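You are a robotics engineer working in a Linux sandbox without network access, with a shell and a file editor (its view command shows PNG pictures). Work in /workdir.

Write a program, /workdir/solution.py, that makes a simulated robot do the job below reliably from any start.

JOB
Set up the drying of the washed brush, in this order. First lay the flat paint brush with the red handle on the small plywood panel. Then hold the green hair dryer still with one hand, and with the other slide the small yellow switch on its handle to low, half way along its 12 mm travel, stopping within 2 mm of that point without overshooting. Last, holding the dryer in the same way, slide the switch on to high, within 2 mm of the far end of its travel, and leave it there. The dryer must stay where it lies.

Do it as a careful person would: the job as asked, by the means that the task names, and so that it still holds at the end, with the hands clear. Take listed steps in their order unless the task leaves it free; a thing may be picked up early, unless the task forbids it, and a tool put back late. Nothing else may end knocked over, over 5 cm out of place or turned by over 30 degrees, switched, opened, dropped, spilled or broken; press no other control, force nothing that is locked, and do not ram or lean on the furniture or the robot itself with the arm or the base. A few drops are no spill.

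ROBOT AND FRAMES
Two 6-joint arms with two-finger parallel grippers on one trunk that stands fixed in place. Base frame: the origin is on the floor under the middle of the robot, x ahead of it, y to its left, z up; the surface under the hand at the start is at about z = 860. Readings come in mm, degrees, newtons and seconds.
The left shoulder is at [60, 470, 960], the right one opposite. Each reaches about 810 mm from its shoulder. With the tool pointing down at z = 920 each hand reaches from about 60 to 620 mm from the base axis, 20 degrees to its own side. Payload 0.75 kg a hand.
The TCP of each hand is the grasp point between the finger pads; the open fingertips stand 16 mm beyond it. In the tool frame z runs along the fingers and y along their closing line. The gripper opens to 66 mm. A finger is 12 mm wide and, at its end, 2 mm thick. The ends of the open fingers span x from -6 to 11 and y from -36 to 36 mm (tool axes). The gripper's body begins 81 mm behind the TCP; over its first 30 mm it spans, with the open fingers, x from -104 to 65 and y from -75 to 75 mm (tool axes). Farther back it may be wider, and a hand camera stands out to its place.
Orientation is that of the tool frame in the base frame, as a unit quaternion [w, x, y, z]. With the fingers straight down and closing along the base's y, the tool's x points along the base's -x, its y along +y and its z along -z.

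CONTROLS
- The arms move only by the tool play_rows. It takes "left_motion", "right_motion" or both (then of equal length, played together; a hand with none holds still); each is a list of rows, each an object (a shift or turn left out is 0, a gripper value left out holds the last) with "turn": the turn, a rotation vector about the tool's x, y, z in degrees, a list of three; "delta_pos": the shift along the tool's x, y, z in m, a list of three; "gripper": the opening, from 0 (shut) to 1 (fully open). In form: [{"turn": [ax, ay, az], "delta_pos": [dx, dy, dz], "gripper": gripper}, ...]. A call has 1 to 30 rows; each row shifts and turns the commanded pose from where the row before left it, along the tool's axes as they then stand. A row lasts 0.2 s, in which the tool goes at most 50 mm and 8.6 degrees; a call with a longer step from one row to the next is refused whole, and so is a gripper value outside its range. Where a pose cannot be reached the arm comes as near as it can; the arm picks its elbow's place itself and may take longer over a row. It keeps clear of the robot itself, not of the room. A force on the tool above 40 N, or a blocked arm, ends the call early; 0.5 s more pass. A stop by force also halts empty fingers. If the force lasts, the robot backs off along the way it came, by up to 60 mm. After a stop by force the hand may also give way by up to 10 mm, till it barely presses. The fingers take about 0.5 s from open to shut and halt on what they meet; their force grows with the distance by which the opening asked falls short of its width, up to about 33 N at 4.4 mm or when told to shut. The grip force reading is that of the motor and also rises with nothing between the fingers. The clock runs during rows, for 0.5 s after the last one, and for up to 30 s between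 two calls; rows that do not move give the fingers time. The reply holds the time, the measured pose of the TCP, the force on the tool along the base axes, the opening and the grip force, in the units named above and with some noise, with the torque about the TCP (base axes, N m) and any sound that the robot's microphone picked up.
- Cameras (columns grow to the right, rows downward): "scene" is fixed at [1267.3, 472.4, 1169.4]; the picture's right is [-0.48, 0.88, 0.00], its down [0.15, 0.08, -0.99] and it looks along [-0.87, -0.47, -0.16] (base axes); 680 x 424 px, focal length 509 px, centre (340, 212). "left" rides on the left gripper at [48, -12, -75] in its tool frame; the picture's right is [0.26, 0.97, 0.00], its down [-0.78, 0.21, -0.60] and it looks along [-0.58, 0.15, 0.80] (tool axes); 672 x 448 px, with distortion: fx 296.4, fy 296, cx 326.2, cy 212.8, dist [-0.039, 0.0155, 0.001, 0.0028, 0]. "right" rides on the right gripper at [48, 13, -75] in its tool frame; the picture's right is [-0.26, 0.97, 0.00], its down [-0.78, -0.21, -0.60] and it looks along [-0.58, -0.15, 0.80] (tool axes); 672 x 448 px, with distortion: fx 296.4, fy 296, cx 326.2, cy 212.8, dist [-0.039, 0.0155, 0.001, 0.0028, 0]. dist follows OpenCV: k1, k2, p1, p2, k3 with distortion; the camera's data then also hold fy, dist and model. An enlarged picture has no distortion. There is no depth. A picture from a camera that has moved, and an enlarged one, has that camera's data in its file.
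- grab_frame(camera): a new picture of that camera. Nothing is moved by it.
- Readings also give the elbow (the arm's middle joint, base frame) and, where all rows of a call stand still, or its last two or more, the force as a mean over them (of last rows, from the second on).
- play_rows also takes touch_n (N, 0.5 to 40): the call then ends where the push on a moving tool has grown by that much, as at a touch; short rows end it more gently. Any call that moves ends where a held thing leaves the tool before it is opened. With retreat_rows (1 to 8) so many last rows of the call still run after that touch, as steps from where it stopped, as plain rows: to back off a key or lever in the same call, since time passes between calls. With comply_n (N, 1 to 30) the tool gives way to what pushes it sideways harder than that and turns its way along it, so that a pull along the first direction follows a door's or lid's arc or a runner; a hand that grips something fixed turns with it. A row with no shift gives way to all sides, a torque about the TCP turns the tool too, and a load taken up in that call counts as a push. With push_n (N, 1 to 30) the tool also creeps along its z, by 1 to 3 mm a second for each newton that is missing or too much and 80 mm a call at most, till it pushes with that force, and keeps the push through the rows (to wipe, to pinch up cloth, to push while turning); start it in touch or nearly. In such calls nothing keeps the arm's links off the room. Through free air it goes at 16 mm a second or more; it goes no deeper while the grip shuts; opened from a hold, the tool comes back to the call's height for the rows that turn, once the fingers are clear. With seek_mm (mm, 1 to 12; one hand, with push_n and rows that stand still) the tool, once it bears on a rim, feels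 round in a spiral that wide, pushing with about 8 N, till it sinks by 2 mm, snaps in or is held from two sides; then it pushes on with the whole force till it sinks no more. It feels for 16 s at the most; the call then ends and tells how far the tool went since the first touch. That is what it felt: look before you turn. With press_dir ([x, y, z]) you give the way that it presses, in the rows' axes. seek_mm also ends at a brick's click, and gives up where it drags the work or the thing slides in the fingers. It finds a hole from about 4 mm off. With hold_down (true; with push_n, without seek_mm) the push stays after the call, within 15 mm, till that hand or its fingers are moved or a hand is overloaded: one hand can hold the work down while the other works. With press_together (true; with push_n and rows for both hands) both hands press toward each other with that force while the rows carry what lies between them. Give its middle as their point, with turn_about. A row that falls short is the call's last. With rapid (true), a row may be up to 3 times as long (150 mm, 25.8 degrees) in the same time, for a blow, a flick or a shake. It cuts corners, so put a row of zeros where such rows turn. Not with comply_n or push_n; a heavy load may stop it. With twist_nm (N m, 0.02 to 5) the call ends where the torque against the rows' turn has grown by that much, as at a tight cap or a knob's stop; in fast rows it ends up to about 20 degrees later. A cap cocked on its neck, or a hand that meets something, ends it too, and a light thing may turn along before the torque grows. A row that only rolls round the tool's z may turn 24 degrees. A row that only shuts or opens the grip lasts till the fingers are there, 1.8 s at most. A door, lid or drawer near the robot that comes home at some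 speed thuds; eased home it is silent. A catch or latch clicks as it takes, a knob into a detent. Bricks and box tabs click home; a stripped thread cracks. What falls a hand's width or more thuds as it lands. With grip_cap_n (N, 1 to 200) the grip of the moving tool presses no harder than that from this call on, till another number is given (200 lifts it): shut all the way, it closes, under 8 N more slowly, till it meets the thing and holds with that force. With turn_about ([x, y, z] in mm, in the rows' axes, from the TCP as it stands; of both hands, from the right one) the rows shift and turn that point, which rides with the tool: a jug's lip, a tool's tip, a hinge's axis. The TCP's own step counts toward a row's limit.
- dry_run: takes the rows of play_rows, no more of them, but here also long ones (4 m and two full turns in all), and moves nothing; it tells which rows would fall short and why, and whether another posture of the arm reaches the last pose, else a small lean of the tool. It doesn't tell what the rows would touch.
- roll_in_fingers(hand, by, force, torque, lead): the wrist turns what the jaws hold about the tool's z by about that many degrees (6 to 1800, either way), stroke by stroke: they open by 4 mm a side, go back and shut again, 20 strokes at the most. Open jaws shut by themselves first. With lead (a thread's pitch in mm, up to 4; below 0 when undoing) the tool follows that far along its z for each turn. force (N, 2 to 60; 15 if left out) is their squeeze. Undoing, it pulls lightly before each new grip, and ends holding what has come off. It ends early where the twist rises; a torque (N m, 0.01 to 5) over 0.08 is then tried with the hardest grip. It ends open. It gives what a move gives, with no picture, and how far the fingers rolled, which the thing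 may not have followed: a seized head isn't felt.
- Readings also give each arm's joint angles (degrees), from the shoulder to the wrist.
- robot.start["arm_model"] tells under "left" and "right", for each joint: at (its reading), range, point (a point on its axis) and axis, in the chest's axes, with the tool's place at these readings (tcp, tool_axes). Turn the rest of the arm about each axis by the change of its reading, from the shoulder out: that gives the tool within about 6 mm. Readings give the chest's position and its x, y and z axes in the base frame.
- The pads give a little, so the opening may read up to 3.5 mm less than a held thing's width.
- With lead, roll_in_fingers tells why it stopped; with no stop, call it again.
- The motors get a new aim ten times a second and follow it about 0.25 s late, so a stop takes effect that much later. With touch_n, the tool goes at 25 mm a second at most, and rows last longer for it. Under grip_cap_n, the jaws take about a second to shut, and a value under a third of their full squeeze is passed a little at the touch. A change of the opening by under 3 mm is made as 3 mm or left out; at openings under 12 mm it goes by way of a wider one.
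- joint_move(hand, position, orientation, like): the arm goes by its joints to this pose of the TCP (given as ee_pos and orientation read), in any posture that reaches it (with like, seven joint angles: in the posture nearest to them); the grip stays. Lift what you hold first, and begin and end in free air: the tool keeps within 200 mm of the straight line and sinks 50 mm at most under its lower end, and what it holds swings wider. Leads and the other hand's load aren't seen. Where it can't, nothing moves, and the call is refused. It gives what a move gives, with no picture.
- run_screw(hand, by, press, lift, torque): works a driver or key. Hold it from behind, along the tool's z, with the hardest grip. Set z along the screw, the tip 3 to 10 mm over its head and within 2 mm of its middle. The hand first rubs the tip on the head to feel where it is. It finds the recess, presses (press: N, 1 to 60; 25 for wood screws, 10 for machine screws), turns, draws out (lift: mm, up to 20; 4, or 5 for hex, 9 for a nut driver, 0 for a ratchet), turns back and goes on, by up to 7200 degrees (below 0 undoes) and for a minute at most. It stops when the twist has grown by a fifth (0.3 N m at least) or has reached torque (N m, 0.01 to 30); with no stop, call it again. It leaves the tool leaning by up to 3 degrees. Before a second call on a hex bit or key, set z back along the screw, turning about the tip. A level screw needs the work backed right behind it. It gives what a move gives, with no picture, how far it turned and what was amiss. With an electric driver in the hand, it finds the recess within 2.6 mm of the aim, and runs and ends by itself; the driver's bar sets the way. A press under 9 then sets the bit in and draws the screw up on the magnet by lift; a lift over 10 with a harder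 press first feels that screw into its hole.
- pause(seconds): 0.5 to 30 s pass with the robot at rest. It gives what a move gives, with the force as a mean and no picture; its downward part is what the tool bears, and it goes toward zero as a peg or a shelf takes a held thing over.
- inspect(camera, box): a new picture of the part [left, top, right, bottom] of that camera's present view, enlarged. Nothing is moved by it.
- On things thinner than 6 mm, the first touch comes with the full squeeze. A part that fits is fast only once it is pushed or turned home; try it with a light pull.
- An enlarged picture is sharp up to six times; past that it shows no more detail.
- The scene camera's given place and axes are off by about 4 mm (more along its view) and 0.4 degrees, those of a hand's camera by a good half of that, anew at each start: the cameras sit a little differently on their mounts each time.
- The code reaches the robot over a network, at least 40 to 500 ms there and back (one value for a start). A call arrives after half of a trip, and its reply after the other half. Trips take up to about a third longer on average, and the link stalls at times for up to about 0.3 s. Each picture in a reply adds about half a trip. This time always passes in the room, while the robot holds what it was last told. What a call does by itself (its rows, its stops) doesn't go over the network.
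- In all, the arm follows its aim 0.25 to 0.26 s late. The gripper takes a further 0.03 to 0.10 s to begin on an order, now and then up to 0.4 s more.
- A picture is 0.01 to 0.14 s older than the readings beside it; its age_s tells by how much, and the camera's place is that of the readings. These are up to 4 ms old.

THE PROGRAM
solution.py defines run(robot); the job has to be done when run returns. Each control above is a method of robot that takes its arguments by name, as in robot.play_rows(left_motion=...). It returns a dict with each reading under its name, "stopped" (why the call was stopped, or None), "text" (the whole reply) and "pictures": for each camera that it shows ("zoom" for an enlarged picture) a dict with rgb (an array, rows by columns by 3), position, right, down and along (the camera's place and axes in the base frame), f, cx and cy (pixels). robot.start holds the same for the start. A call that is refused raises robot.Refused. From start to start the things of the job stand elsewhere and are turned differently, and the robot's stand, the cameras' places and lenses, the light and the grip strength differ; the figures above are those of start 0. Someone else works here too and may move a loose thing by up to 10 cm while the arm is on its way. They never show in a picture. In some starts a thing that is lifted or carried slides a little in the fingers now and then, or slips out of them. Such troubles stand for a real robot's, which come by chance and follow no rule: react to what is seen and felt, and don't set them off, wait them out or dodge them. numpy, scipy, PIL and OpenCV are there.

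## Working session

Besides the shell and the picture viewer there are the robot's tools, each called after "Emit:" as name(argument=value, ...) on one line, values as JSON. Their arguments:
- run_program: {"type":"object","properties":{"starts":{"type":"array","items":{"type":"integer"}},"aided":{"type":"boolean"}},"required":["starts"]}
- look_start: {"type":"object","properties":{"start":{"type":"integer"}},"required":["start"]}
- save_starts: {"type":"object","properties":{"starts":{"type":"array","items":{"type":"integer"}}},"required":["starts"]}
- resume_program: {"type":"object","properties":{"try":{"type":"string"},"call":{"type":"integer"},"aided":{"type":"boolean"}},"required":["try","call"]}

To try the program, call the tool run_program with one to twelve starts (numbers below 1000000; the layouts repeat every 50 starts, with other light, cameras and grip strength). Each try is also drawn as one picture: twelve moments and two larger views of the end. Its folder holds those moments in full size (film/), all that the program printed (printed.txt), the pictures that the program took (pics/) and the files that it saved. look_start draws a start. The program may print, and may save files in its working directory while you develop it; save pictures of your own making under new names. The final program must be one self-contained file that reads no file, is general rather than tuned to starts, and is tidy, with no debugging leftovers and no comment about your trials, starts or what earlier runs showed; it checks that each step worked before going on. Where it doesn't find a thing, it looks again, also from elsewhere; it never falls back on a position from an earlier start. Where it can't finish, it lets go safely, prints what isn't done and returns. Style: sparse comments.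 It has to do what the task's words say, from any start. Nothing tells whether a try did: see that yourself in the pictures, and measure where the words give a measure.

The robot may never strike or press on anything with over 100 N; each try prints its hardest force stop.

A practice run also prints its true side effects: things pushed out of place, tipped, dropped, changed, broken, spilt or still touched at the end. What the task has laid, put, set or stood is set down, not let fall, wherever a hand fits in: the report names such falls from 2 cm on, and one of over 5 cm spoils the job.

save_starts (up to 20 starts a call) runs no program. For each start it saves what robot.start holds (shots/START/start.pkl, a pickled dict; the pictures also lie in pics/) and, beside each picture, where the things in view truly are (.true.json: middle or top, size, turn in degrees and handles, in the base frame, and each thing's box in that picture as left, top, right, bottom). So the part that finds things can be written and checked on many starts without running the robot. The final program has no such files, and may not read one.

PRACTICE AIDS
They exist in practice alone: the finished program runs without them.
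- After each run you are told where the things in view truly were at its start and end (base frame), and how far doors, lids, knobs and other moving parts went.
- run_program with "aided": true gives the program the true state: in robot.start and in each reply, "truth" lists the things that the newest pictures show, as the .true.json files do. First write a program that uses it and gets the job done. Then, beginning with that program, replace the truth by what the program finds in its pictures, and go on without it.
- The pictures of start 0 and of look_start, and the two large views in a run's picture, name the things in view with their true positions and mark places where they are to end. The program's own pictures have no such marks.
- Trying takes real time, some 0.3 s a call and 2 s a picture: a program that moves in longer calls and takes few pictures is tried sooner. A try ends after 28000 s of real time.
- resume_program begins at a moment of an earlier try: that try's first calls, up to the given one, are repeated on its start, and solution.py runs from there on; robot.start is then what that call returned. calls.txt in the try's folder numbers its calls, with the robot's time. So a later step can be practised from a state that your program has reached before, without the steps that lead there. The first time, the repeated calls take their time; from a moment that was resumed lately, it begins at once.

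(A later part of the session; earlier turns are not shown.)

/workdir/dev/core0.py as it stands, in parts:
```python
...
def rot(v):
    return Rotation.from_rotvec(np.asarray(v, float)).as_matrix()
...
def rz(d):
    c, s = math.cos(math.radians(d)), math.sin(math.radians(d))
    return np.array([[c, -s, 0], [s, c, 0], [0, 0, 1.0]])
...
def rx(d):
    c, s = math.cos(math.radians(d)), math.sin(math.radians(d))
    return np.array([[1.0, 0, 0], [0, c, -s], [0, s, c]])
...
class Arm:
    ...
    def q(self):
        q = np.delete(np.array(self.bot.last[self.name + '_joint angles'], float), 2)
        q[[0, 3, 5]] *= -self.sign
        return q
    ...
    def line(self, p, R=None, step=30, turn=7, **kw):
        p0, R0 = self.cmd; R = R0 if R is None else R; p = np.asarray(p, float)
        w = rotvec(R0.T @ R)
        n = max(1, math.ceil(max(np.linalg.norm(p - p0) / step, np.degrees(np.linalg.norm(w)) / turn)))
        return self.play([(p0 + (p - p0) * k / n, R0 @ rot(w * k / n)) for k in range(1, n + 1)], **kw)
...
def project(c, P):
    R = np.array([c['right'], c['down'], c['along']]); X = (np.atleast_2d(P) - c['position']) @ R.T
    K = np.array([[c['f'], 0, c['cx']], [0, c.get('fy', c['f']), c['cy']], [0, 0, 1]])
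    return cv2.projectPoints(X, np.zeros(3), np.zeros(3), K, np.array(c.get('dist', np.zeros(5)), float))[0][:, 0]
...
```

View /tmp/m.png

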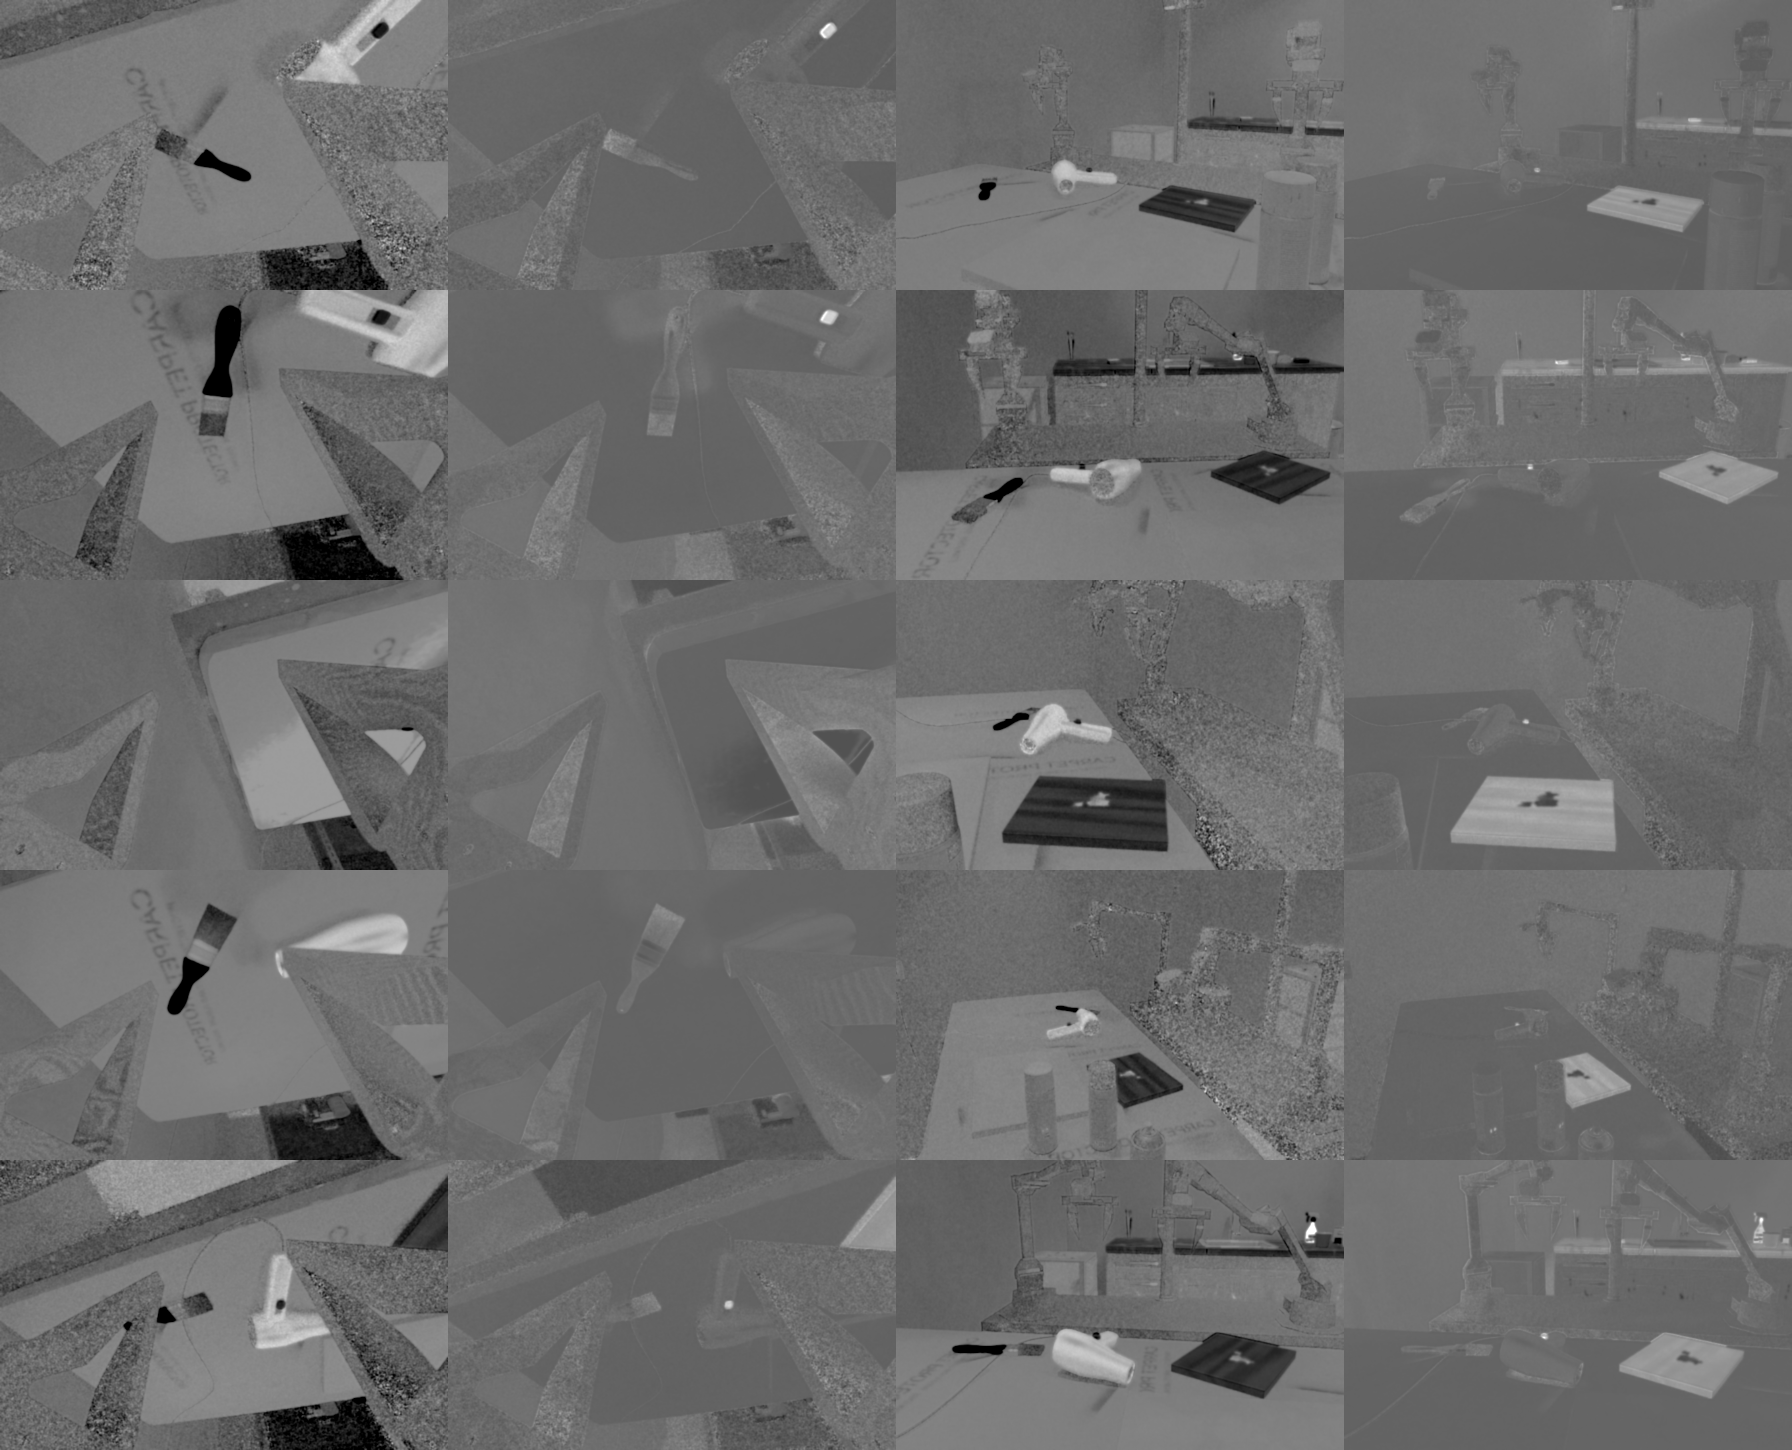

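```bash
cd /workdir; cat > dev/shape.py <<'E'
import sys,pickle,math
sys.path.insert(0,'/workdir/dev')
from core0 import *
from scipy.optimize import least_squares
from scipy.ndimage import map_coordinates
log=pickle.load(open('runs/004_start0/log.pkl','rb'))
names=dict(x1=65,x2=40,x3=15,x4=-20,x5=-55,r0=33,r1=39,r2=40,r3=38,r4=31,r5=25,r6=22,hx=42.5,hw=19,ht=16,hr=9,hy=-106,he=8,hk=0.6,pw=7.5,p0=-25,p1=15,pt=0.5,sy=-13.2,sw=6,sl=7,sz=25,sr=2)
keys=list(names); P0=np.array([names[k] for k in keys],float)
ang=np.linspace(0,2*np.pi,72,endpoint=False)
def rrect(a,b,r,n=7):
    t=np.linspace(0,np.pi/2,n); out=[]
    for k,(sx,sy) in enumerate([(1,1),(-1,1),(-1,-1),(1,-1)]):
        out.append(np.c_[sx*(a-r)+r*np.cos(t+k*np.pi/2),sy*(b-r)+r*np.sin(t+k*np.pi/2)])
    return np.vstack(out)
def parts(P):
    d=dict(zip(keys,P)); xs=[85,d['x1'],d['x2'],d['x3'],d['x4'],d['x5'],-85]; rs=[d['r%d'%i] for i in range(7)]
    ring=[np.c_[np.full(72,x),66+r*np.cos(ang),r*np.sin(ang)] for x,r in zip(xs,rs)]
    out=[('g',np.vstack(ring[:5])),('g',np.vstack(ring[4:6])),('g',np.vstack(ring[5:7]))]
    s=rrect(d['hw'],d['ht'],d['hr']); H=[]
    for y,k in ((40,1),(d['hy']+d['he'],1),(d['hy']+d['he']*0.3,1-0.3*(1-d['hk'])),(d['hy'],d['hk'])):
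        H.append(np.c_[d['hx']+s[:,0]*k,np.full(len(s),y),s[:,1]*k])
    out.append(('g',np.vstack(H)))
    out.append(('p',np.array([[d['hx']+x*d['pw'],y,d['ht']+z] for x in(-1,1) for y in (d['p0'],d['p1']) for z in (0,d['pt'])])))
    S=[]
    for t in np.linspace(0,np.pi/2,5):
        i=d['sr']*(1-np.cos(t)); s=rrect(d['sw']-i,d['sl']-i,max(d['sr']-i,1e-3),5)
        for z in (d['sz']-d['sr']+d['sr']*np.sin(t), d['ht']+d['pt']+d['sr']-d['sr']*np.sin(t)):
            S.append(np.c_[d['hx']+s[:,0],d['sy']+s[:,1],np.full(len(s),z)])
    out.append(('y',np.vstack(S)))
    return out
groups=[[5,6],[8,9],[11,12],[14,15],[17,18],[20,21],[0]]
R0=rz(-140)@rx(7.6); t0=np.array([401,-119,891.])
def pr(pic,X):
    Y=(X-pic['position'])@np.array([pic['right'],pic['down'],pic['along']]).T
    return Y[:,:2]/Y[:,2:]*pic['f']+[pic['cx'],pic['cy']]
feat={}
for g in groups:
    w=None
    for i in g[::-1]:
        rgb=log[i]['pic']['rgb'].astype(np.float32); b=cv2.GaussianBlur(rgb,(0,0),1.2); lum=b.mean(2)
        if w is None: w=np.median(b[lum>np.percentile(lum,75)],axis=0); w=w/w.mean()*180
        L=np.log(b/w+0.03); feat[i]=(L[...,1]-L[...,0],L[...,1]-L[...,2],cv2.GaussianBlur(rgb,(0,0),0.6))
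def pose(x): return rot(x[:3])@R0,t0+x[3:]
def samples(i,P,x,rng):
    pic=log[i]['pic']; R,t=pose(x); ps=parts(P); off=np.cumsum([0]+[len(p[1]) for p in ps])
    uv=[pr(pic,p[1]@R.T+t) for p in ps]; hulls=[cv2.convexHull(u.astype(np.float32),returnPoints=False)[:,0] for u in uv]
    out=[]
    a,b,rgb=feat[i]; H,W=a.shape
    for k,(kind,_) in enumerate(ps):
        h=hulls[k]; u=uv[k][h]; e=np.roll(u,-1,0)-u; ln=np.linalg.norm(e,axis=1); cum=np.r_[0,np.cumsum(ln)]
        for s in np.arange(0,cum[-1],7):
            j=np.searchsorted(cum,s,'right')-1; w=(s-cum[j])/ln[j]; q=u[j]+w*e[j]; n=np.array([e[j,1],-e[j,0]])/ln[j]
            if n@(q-u.mean(0))<0: n=-n
            if not(5<q[0]<W-5 and 5<q[1]<H-5): continue
            block=[m for m in range(len(ps)) if m!=k and ((kind=='g' and ps[m][0]!='p') or (kind=='p' and m!=3) or (kind=='y' and m<3 and i!=0))]
            if any(cv2.pointPolygonTest(uv[m][hulls[m]].astype(np.float32),tuple(q+2*n),True)>-0.5 for m in block): continue
            d=np.arange(-rng-6,rng+6.01,0.5); xy=(q+d[:,None]*n).T[::-1]
            f={'g':np.clip(map_coordinates(a,xy,order=1,mode='nearest')/0.12,0,1),'p':1-np.clip(map_coordinates(a,xy,order=1,mode='nearest')/0.12,0,1),'y':np.clip((map_coordinates(b,xy,order=1,mode='nearest')-0.1)/0.5,0,1)}[kind]
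            c=np.convolve(f,np.r_[-np.ones(10),0,np.ones(10)]/10,'same'); c[:12]=c[-12:]=0
            m=np.argmax(c)
            if c[m]<0.45: continue
            prof=np.array([map_coordinates(rgb[...,ch],xy,order=1,mode='nearest') for ch in range(3)])
            gr=np.linalg.norm(np.gradient(prof,axis=1),axis=0)
            lo=max(m-3,1); mm=lo+np.argmax(gr[lo:m+7])
            if kind=='g' and prof[:,min(mm+6,len(d)-1)].mean()<prof[:,mm-6].mean()+10: continue
            out.append((off[k]+h[j],off[k]+h[(j+1)%len(h)],w,*n,*(q+d[mm]*n)))
    return np.array(out)
P=P0.copy(); X=np.zeros((len(groups),6))
for it,rng in enumerate([25,20,12,8,5,4,3,3]):
    S={i:samples(i,P,X[gi],rng) for gi,g in enumerate(groups) for i in (g if it>0 else g[-1:])}
    def res(v):
        Pp=v[:len(P)]; Xs=v[len(P):].reshape(-1,6); V=np.vstack([p[1] for p in parts(Pp)]); out=[]
        for gi,g in enumerate(groups):
            R,t=pose(Xs[gi])
            for i in g:
                if i not in S or not len(S[i]): continue
                s=S[i]; Q=V[s[:,0].astype(int)]*(1-s[:,2:3])+V[s[:,1].astype(int)]*s[:,2:3]
                out.append(((pr(log[i]['pic'],Q@R.T+t)-s[:,5:7])*s[:,3:5]).sum(1))
        wt=np.full(len(P),0.15 if it>0 else 10.); 
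        d=dict(zip(keys,Pp))
        out.append((Pp-P0)*wt); out.append([(d['hy']+106)*20,(max(d['r1'],d['r2'],d['r3'])-40)*20])
        return np.concatenate(out)
    r=least_squares(res,np.r_[P,X.ravel()],loss='soft_l1',f_scale=1.0,max_nfev=12,x_scale='jac')
    P=r.x[:len(P)]; X=r.x[len(P):].reshape(-1,6); print(it,len(r.fun),np.median(abs(r.fun)).round(2),np.percentile(abs(r.fun),90).round(2))
print({k:round(float(v),2) for k,v in zip(keys,P)})
print(np.c_[np.degrees(X[:,:3]),X[:,3:]].round(1))
ims=[]
for gi,g in enumerate(groups):
    for i in g:
        im=log[i]['pic']['rgb'].copy(); im=(255*(im/255.)**0.7).astype(np.uint8); R,t=pose(X[gi])
        for k,v in parts(P):
            u=pr(log[i]['pic'],v@R.T+t); cv2.polylines(im,[(cv2.convexHull(u.astype(np.float32))*16).astype(np.int32)],True,(255,0,255),1,cv2.LINE_AA,4)
        ims.append(im[:424,:672])
cv2.imwrite('/tmp/m.png',np.vstack([np.hstack([ims[0],ims[1]]),np.hstack([ims[2],ims[3]]),np.hstack([ims[6],ims[12]])])[...,::-1])
E
time python3 dev/shape.py
```

```text
0 1172 1.01 5.51
1 2520 0.38 1.58
2 2548 0.3 1.11
3 2538 0.37 1.04
4 2524 0.41 1.0
5 2536 0.38 0.98
6 2529 0.4 0.95
7 2523 0.43 0.99
{'x1': 71.11, 'x2': 39.15, 'x3': 18.03, 'x4': -31.8, 'x5': -60.25, 'r0': 34.78, 'r1': 38.92, 'r2': 39.98, 'r3': 39.21, 'r4': 29.13, 'r5': 25.94, 'r6': 24.55, 'hx': 41.57, 'hw': 19.09, 'ht': 15.85, 'hr': 11.32, 'hy': -105.99, 'he': 11.51, 'hk': 0.45, 'pw': 7.95, 'p0': -24.89, 'p1': 12.98, 'pt': 0.84, 'sy': -12.95, 'sw': 6.03, 'sl': 6.52, 'sz': 23.9, 'sr': 2.13}
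[[-0.8  1.3 -1.6 -5.2 -4.4  3.3]
 [-0.2  1.7 -1.5 -5.  -6.3 -3. ]
 [-0.3  2.1 -0.8 -6.7 -2.6  3.1]
 [-1.1  1.7 -1.  -4.8 -4.8  4.1]
 [ 0.6 -0.2 -1.9 -3.5 -6.2  2.3]
 [-0.6  0.8 -1.6 -4.6 -4.8  2.8]
 [ 1.  -1.   0.5 32.  20.9  4.9]]
real	0m12.395s
user	0m17.099s
sys	0m0.387s
```

View /tmp/m.png

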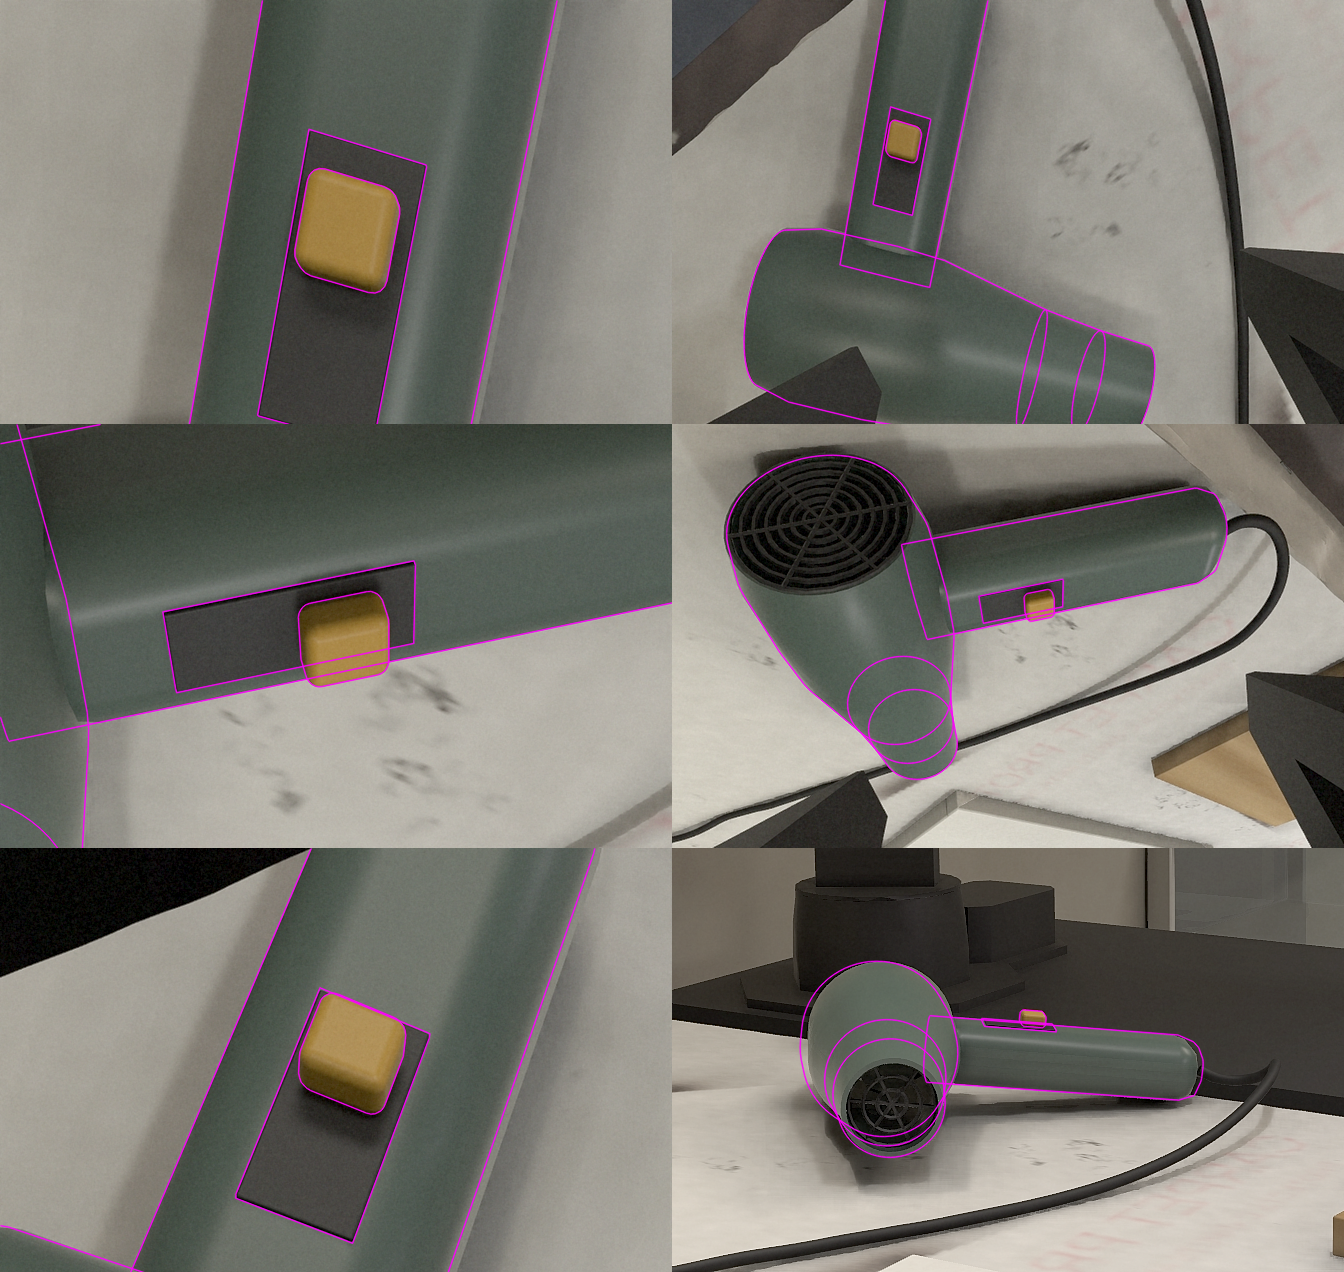

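```bash
cd /workdir; cat > /tmp/br.py <<'E'
import sys,pickle,json
sys.path.insert(0,'/workdir/dev')
from core0 import *
log=pickle.load(open('runs/004_start0/log.pkl','rb'))
def rect(pic,c,yaw,z=868):
    xs=np.arange(-130,130,0.25); ys=np.arange(-45,45,0.25)
    X,Y=np.meshgrid(xs,-ys); P=np.c_[X.ravel(),Y.ravel(),np.zeros(X.size)]@rz(yaw).T+[c[0],c[1],z]
    uv=project(pic,P).astype(np.float32).reshape(*X.shape,2)
    return cv2.remap(pic['rgb'],uv[...,0],uv[...,1],cv2.INTER_CUBIC)
ims=[rect(log[22]['pic'],(552,-397),-136),rect(log[23]['pic'],(552,-397),-136)]
for im in ims:
    for x in range(-120,130,20): cv2.line(im,(int((x+130)*4),0),(int((x+130)*4),12),(0,0,255)); cv2.putText(im,str(x),(int((x+130)*4)-10,25),0,0.4,(0,0,255))
a=log[1]['pic']['rgb']; ims.append(cv2.resize(a[100:335],(1040,360)))
cv2.imwrite('/tmp/m.png',np.vstack(ims)[...,::-1])
im=ims[1].astype(float); red=np.log((im[...,0]+6)/(im[...,1]+6))>0.4
for x in range(-125,40,5):
    col=np.nonzero(red[:,int((x+130)*4)])[0]
    if len(col): print(x,(col.max()-col.min()+1)/4,45-(col.max()+col.min())/8,end=' | ')
cols=np.nonzero(red.sum(0)>8)[0]; print(cols.min()/4-130,cols.max()/4-130)
E
python3 /tmp/br.py
```

```text
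-110 5.5 -0.375 | -105 19.5 -0.375 | -100 25.25 -0.5 | -95 27.5 -0.625 | -90 28.5 -0.625 | -85 29.5 -0.875 | -80 30.25 -1.0 | -75 30.25 -1.0 | -70 29.75 -1.0 | -65 28.75 -1.25 | -60 27.5 -1.375 | -55 26.0 -1.375 | -50 24.5 -1.375 | -45 22.75 -1.5 | -40 21.5 -1.625 | -35 20.5 -1.625 | -30 19.75 -1.75 | -25 19.75 -1.75 | -20 22.0 -1.875 | -15 25.75 -2.0 | -10 29.75 -2.25 | -5 34.5 -2.375 | 0 38.75 -2.25 | 5 42.0 -2.375 | 10 44.25 -2.5 | 15 46.5 -2.625 | 20 12.75 15.25 | -110.25 20.25
```

View /tmp/m.png

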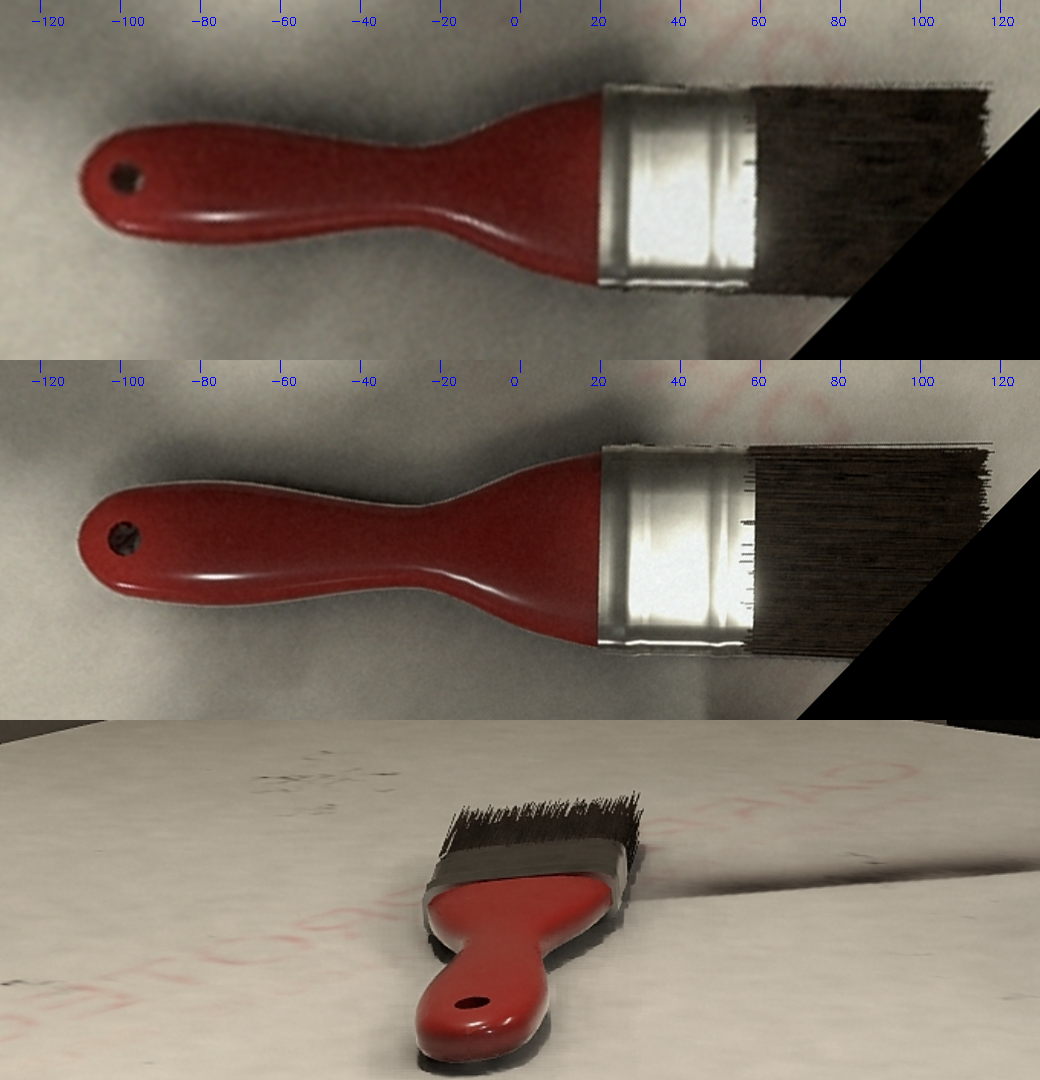

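```bash
cd /workdir; mkdir -p src; cat > src/a_base.py <<'E'
"""Lay the brush on the panel, then hold the hair dryer and slide its switch to low and on to high."""
import itertools
import math

import cv2
import numpy as np
from scipy.spatial.transform import Rotation

TABLE = 860.0
X, Y, Z = np.eye(3)


class Failed(Exception):
    pass


# ---------------------------------------------------------------- geometry

def unit(v):
    return np.asarray(v, float) / np.linalg.norm(v)


def rot(axis, degrees):
    x, y, z = axis
    k = np.array([[0, -z, y], [z, 0, -x], [-y, x, 0]])
    a = math.radians(degrees)
    return np.eye(3) + math.sin(a) * k + (1 - math.cos(a)) * k @ k


def from_vector(degrees):
    size = np.linalg.norm(degrees)
    return rot(np.asarray(degrees) / size, size) if size > 1e-9 else np.eye(3)


def to_vector(R):
    return Rotation.from_matrix(R).as_rotvec(degrees=True)


def heading(v):
    return math.degrees(math.atan2(v[1], v[0]))


def wrap(degrees):
    return (degrees + 180) % 360 - 180


class Pose:
    def __init__(self, p=(0, 0, 0), R=np.eye(3)):
        self.p, self.R = np.array(p, float), R

    def __matmul__(self, other):
        return Pose(self(other.p), self.R @ other.R)

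    def __call__(self, points):
        return np.asarray(points) @ self.R.T + self.p

    @property
    def inv(self):
        return Pose(-self.p @ self.R, self.R.T)

    @property
    def yaw(self):
        return heading(self.R[:, 0])

    def shifted(self, by):
        return Pose(self.p + by, self.R)

    def back(self, mm):
        return self.shifted(-mm * self.R[:, 2])

    def gap(self, other):
        return np.linalg.norm(self.p - other.p), np.linalg.norm(to_vector(self.R.T @ other.R))

    def toward(self, other, share):
        turn = from_vector(share * to_vector(self.R.T @ other.R))
        return Pose(self.p + share * (other.p - self.p), self.R @ turn)


E
cat > src/b_shapes.py <<'E'
# ---------------------------------------------------------------- shapes: lists of (colour, layer, convex points)

def rounded(a, b, r, n=5):
    t = np.linspace(0, np.pi / 2, n)
    return np.vstack([np.c_[sa * (a - r) + r * np.cos(t + k * np.pi / 2), sb * (b - r) + r * np.sin(t + k * np.pi / 2)]
                      for k, (sa, sb) in enumerate([(1, 1), (-1, 1), (-1, -1), (1, -1)])])


def block(xs, ys, zs):
    return np.array(list(itertools.product(xs, ys, zs)), float)


def slices(sections, axis):
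    return np.vstack([np.insert(outline, axis, at, axis=1) for at, outline in sections])


# The dryer's frame lies on the handle's top, under the switch at off: y along the slide, x to the barrel's rear.
BARREL_Y, BARREL_Z = 79.0, -16.0
BARREL = [(43.5, 34.8), (29.5, 38.9), (-2.4, 40), (-23.5, 39.2), (-73.4, 29.1), (-101.8, 25.9), (-126.5, 24.5)]
SWITCH_BACK = -6.5
DRYER_SLOPE = 7.6


def dryer_shape():
    t = np.linspace(0, 2 * np.pi, 48, endpoint=False)
    rings = [(x, np.c_[BARREL_Y + r * np.cos(t), BARREL_Z + r * np.sin(t)]) for x, r in BARREL]
    section = rounded(19.1, 15.9, 11.3)
    handle = [(y, section * k + [0, -15.9]) for y, k in ((50, 1), (-20, 1), (-81.5, 1), (-89.6, 0.835), (-93, 0.45))]
    knob = [(z, rounded(6.03 - i, 6.52 - i, 2.14 - i, 4)) for z, i in ((0.9, 2.1), (1.5, 0.62), (2.9, 0), (5.9, 0),
                                                                         (6.75, 0.16), (7.45, 0.62), (7.9, 1.3), (8.05, 2.1))]
    return [('yellow', 2, slices(knob, 2)), ('plate', 1, block((-8, 8), (-12, 26), (0, 0.8))),
            ('green', 0, slices(handle, 1))] + [('green', 3, slices(rings[a:b], 0)) for a, b in ((0, 5), (4, 6), (5, 7))]


def brush_shape():
    widths = [(-110, 2), (-107.8, 6.5), (-104.9, 9.5), (-100, 12.2), (-90.4, 13.8), (-80.7, 14.6), (-71, 14.4),
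              (-61.3, 13.3), (-42, 10.4), (-29, 9.4), (-22.5, 10.6), (-13, 14.4), (-3.2, 18.8), (6.5, 21.4), (16.2, 23.2)]
    cuts = [(x, rounded(w, min(w, 7.2), min(w, 6.5), 4)) for x, w in widths]
    return [('red', 0, slices(cuts[a:b], 0)) for a, b in ((0, 9), (8, 10), (9, 11), (10, 12), (11, 15))] + [
        ('steel', 0, slices([(x, rounded(25.3, 8.3, 6)) for x in (17.5, 54)], 0)),
        ('bristle', 0, slices([(x, rounded(24.8, 6.5, 3)) for x in (54, 109)], 0))]


DRYER, BRUSH = dryer_shape(), brush_shape()
PANEL = [('wood', 0, block((-125, 125), (-100, 100), (-18, 0)))]


E
cat > /tmp/fing.py <<'E'
import sys,pickle
exec(open('/workdir/src/a_base.py').read())
from scipy.optimize import least_squares
from scipy.ndimage import map_coordinates
def quat2R(q): return Rotation.from_quat([q[1], q[2], q[3], q[0]]).as_matrix()
items=[]
def add(pic,st,hand,gid):
    T=Pose(st[hand+'_ee_pos'],quat2R(st[hand+'_orientation']))
    C=T.inv@Pose(pic['position'],np.array([pic['right'],pic['down'],pic['along']]).T)
    items.append((pic,C,st[hand+'_gripper_width'],hand,gid))
for s in range(20):
    d=pickle.load(open(f'shots/{s}/start.pkl','rb'))
    for k,h in enumerate(('left','right')): add(d['pictures'][h],d,h,2*s+k)
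log=pickle.load(open('runs/004_start0/log.pkl','rb'))
add(log[2]['pic'],log[2]['state'],'left',0);add(log[3]['pic'],log[3]['state'],'right',1)
for h in ('left','right'):
    Cs=[i[1] for i in items if i[3]==h]; print(h,np.mean([c.p for c in Cs],0).round(2),np.std([c.p for c in Cs],0).round(2),'\n',np.mean([c.R for c in Cs],0).T.round(4))
P0=np.array([6,-6,0,1.5,0.34,0.34,0.15,0.55])
def verts(P,w):
    xa,xb,yi,yo,sa,sb,si,so=P; out=[]
    for sg in (1,-1):
        out.append(np.array([[x,sg*(w/2+y),16-d] for d in (0,25) for x in (xa+sa*d,xb-sb*d) for y in (yi+si*d,yo+so*d)]))
    return out
def pr(pic,C,Xp):
    K=np.array([[pic['f'],0,pic['cx']],[0,pic.get('fy',pic['f']),pic['cy']],[0,0,1]])
    return cv2.projectPoints(C.inv(Xp),np.zeros(3),np.zeros(3),K,np.array(pic.get('dist',np.zeros(5)),float))[0][:,0]
P=P0.copy(); O=np.zeros((40,3))
for it,rng in enumerate([16,10,6,4,3,3]):
    S=[]
    for pic,C,w,h,g in items:
        lum=cv2.GaussianBlur(pic['rgb'].astype(np.float32).mean(2),(0,0),0.6); V=verts(P,w); out=[]
        sc=pic['f']/296
        for k,v in enumerate(V):
            uv=pr(pic,C,v+O[g]); hh=cv2.convexHull(uv.astype(np.float32),returnPoints=False)[:,0]
            for i,j in zip(hh,np.roll(hh,-1)):
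                if i>=4 and j>=4: continue
                e=uv[j]-uv[i]; L=np.linalg.norm(e); n=np.array([e[1],-e[0]])/L
                if n@(uv[i]-uv.mean(0))<0:n=-n
                for t in np.linspace(0.2,0.8,4) if L>12 else [0.5]:
                    q=uv[i]+t*e; d=np.arange(-rng*sc-3,rng*sc+3,0.25); f=map_coordinates(lum,(q+d[:,None]*n).T[::-1],order=1,mode='nearest')
                    gr=np.gradient(f); m=10+np.argmax(gr[10:-10])
                    if f[m+9]-f[m-9]<70 or f[m-9]>70: continue
                    ww=np.maximum(gr[m-6:m+7],0); out.append((8*k+i,8*k+j,t,*n,*(q+(d[m-6:m+7]@ww/ww.sum())*n)))
        S.append(np.array(out).reshape(-1,7))
    def res(v):
        Pp=v[:8];Oo=v[8:].reshape(-1,3);o=[]
        for (pic,C,w,h,g),s in zip(items,S):
            if not len(s): continue
            V=np.vstack(verts(Pp,w))+Oo[g]; U=pr(pic,C,V); Q=U[s[:,0].astype(int)]*(1-s[:,2:3])+U[s[:,1].astype(int)]*s[:,2:3]
            o.append(((Q-s[:,5:7])*s[:,3:5]).sum(1))
        o.append(Oo.ravel()*0.1); return np.concatenate(o)
    r=least_squares(res,np.r_[P,O.ravel()],loss='soft_l1',f_scale=0.5,max_nfev=10); P=r.x[:8];O=r.x[8:].reshape(-1,3)
    print(it,len(r.fun),np.median(abs(r.fun)).round(2),P.round(2))
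print(O.std(0),O[::2].mean(0),O[1::2].mean(0),abs(O).max(0),O[:2])
ims=[]
for pic,C,w,h,g in items[-2:]+[(log[27]['pic'],items[-1][1],0,'right',1)]:
    im=(255*(pic['rgb']/255.)**0.6).astype(np.uint8)
    for v in verts(P,w): cv2.polylines(im,[(cv2.convexHull(pr(pic,C,v+O[g]).astype(np.float32))*16).astype(np.int32)],True,(255,0,255),1,cv2.LINE_AA,4)
    ims.append(im)
cv2.imwrite('/tmp/m.png',np.hstack(ims)[...,::-1])
E
time python3 /tmp/fing.py
```

```text
left [ 47.71 -12.57 -74.7 ] [0.42 0.45 0.12] 
 [[ 2.561e-01  9.666e-01 -2.000e-04]
 [-7.756e-01  2.054e-01 -5.968e-01]
 [-5.769e-01  1.530e-01  8.024e-01]]
right [ 47.45  12.66 -75.16] [1.24 1.13 0.12] 
 [[-2.559e-01  9.667e-01 -5.000e-04]
 [-7.758e-01 -2.056e-01 -5.966e-01]
 [-5.768e-01 -1.523e-01  8.025e-01]]
0 948 0.91 [ 7.98 -2.51 -0.21  1.98  0.14  0.37  0.11  0.95]
1 972 0.72 [ 8.22 -2.31 -0.3   1.99  0.12  0.38  0.13  0.69]
2 947 0.31 [ 8.4  -1.57 -0.31  1.69  0.18  0.36  0.1   0.49]
3 949 0.17 [ 8.45 -1.4  -0.37  1.34  0.18  0.36  0.1   0.53]
4 969 0.16 [ 8.51 -1.42 -0.28  1.27  0.18  0.35  0.1   0.53]
5 976 0.16 [ 8.73 -1.17 -0.36  1.25  0.18  0.35  0.1   0.53]
[2.14576371 1.84333099 2.29777039] [ 0.0348379  -0.42416021  0.20436336] [-0.00961331  0.03014461 -0.43070994] [6.235867   4.93121646 5.21992575] [[-2.33578188 -0.45700862  2.07066209]
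 [ 2.66575376 -0.90179639 -2.79206645]]
real	0m17.677s
user	0m21.793s
sys	0m0.215s
```

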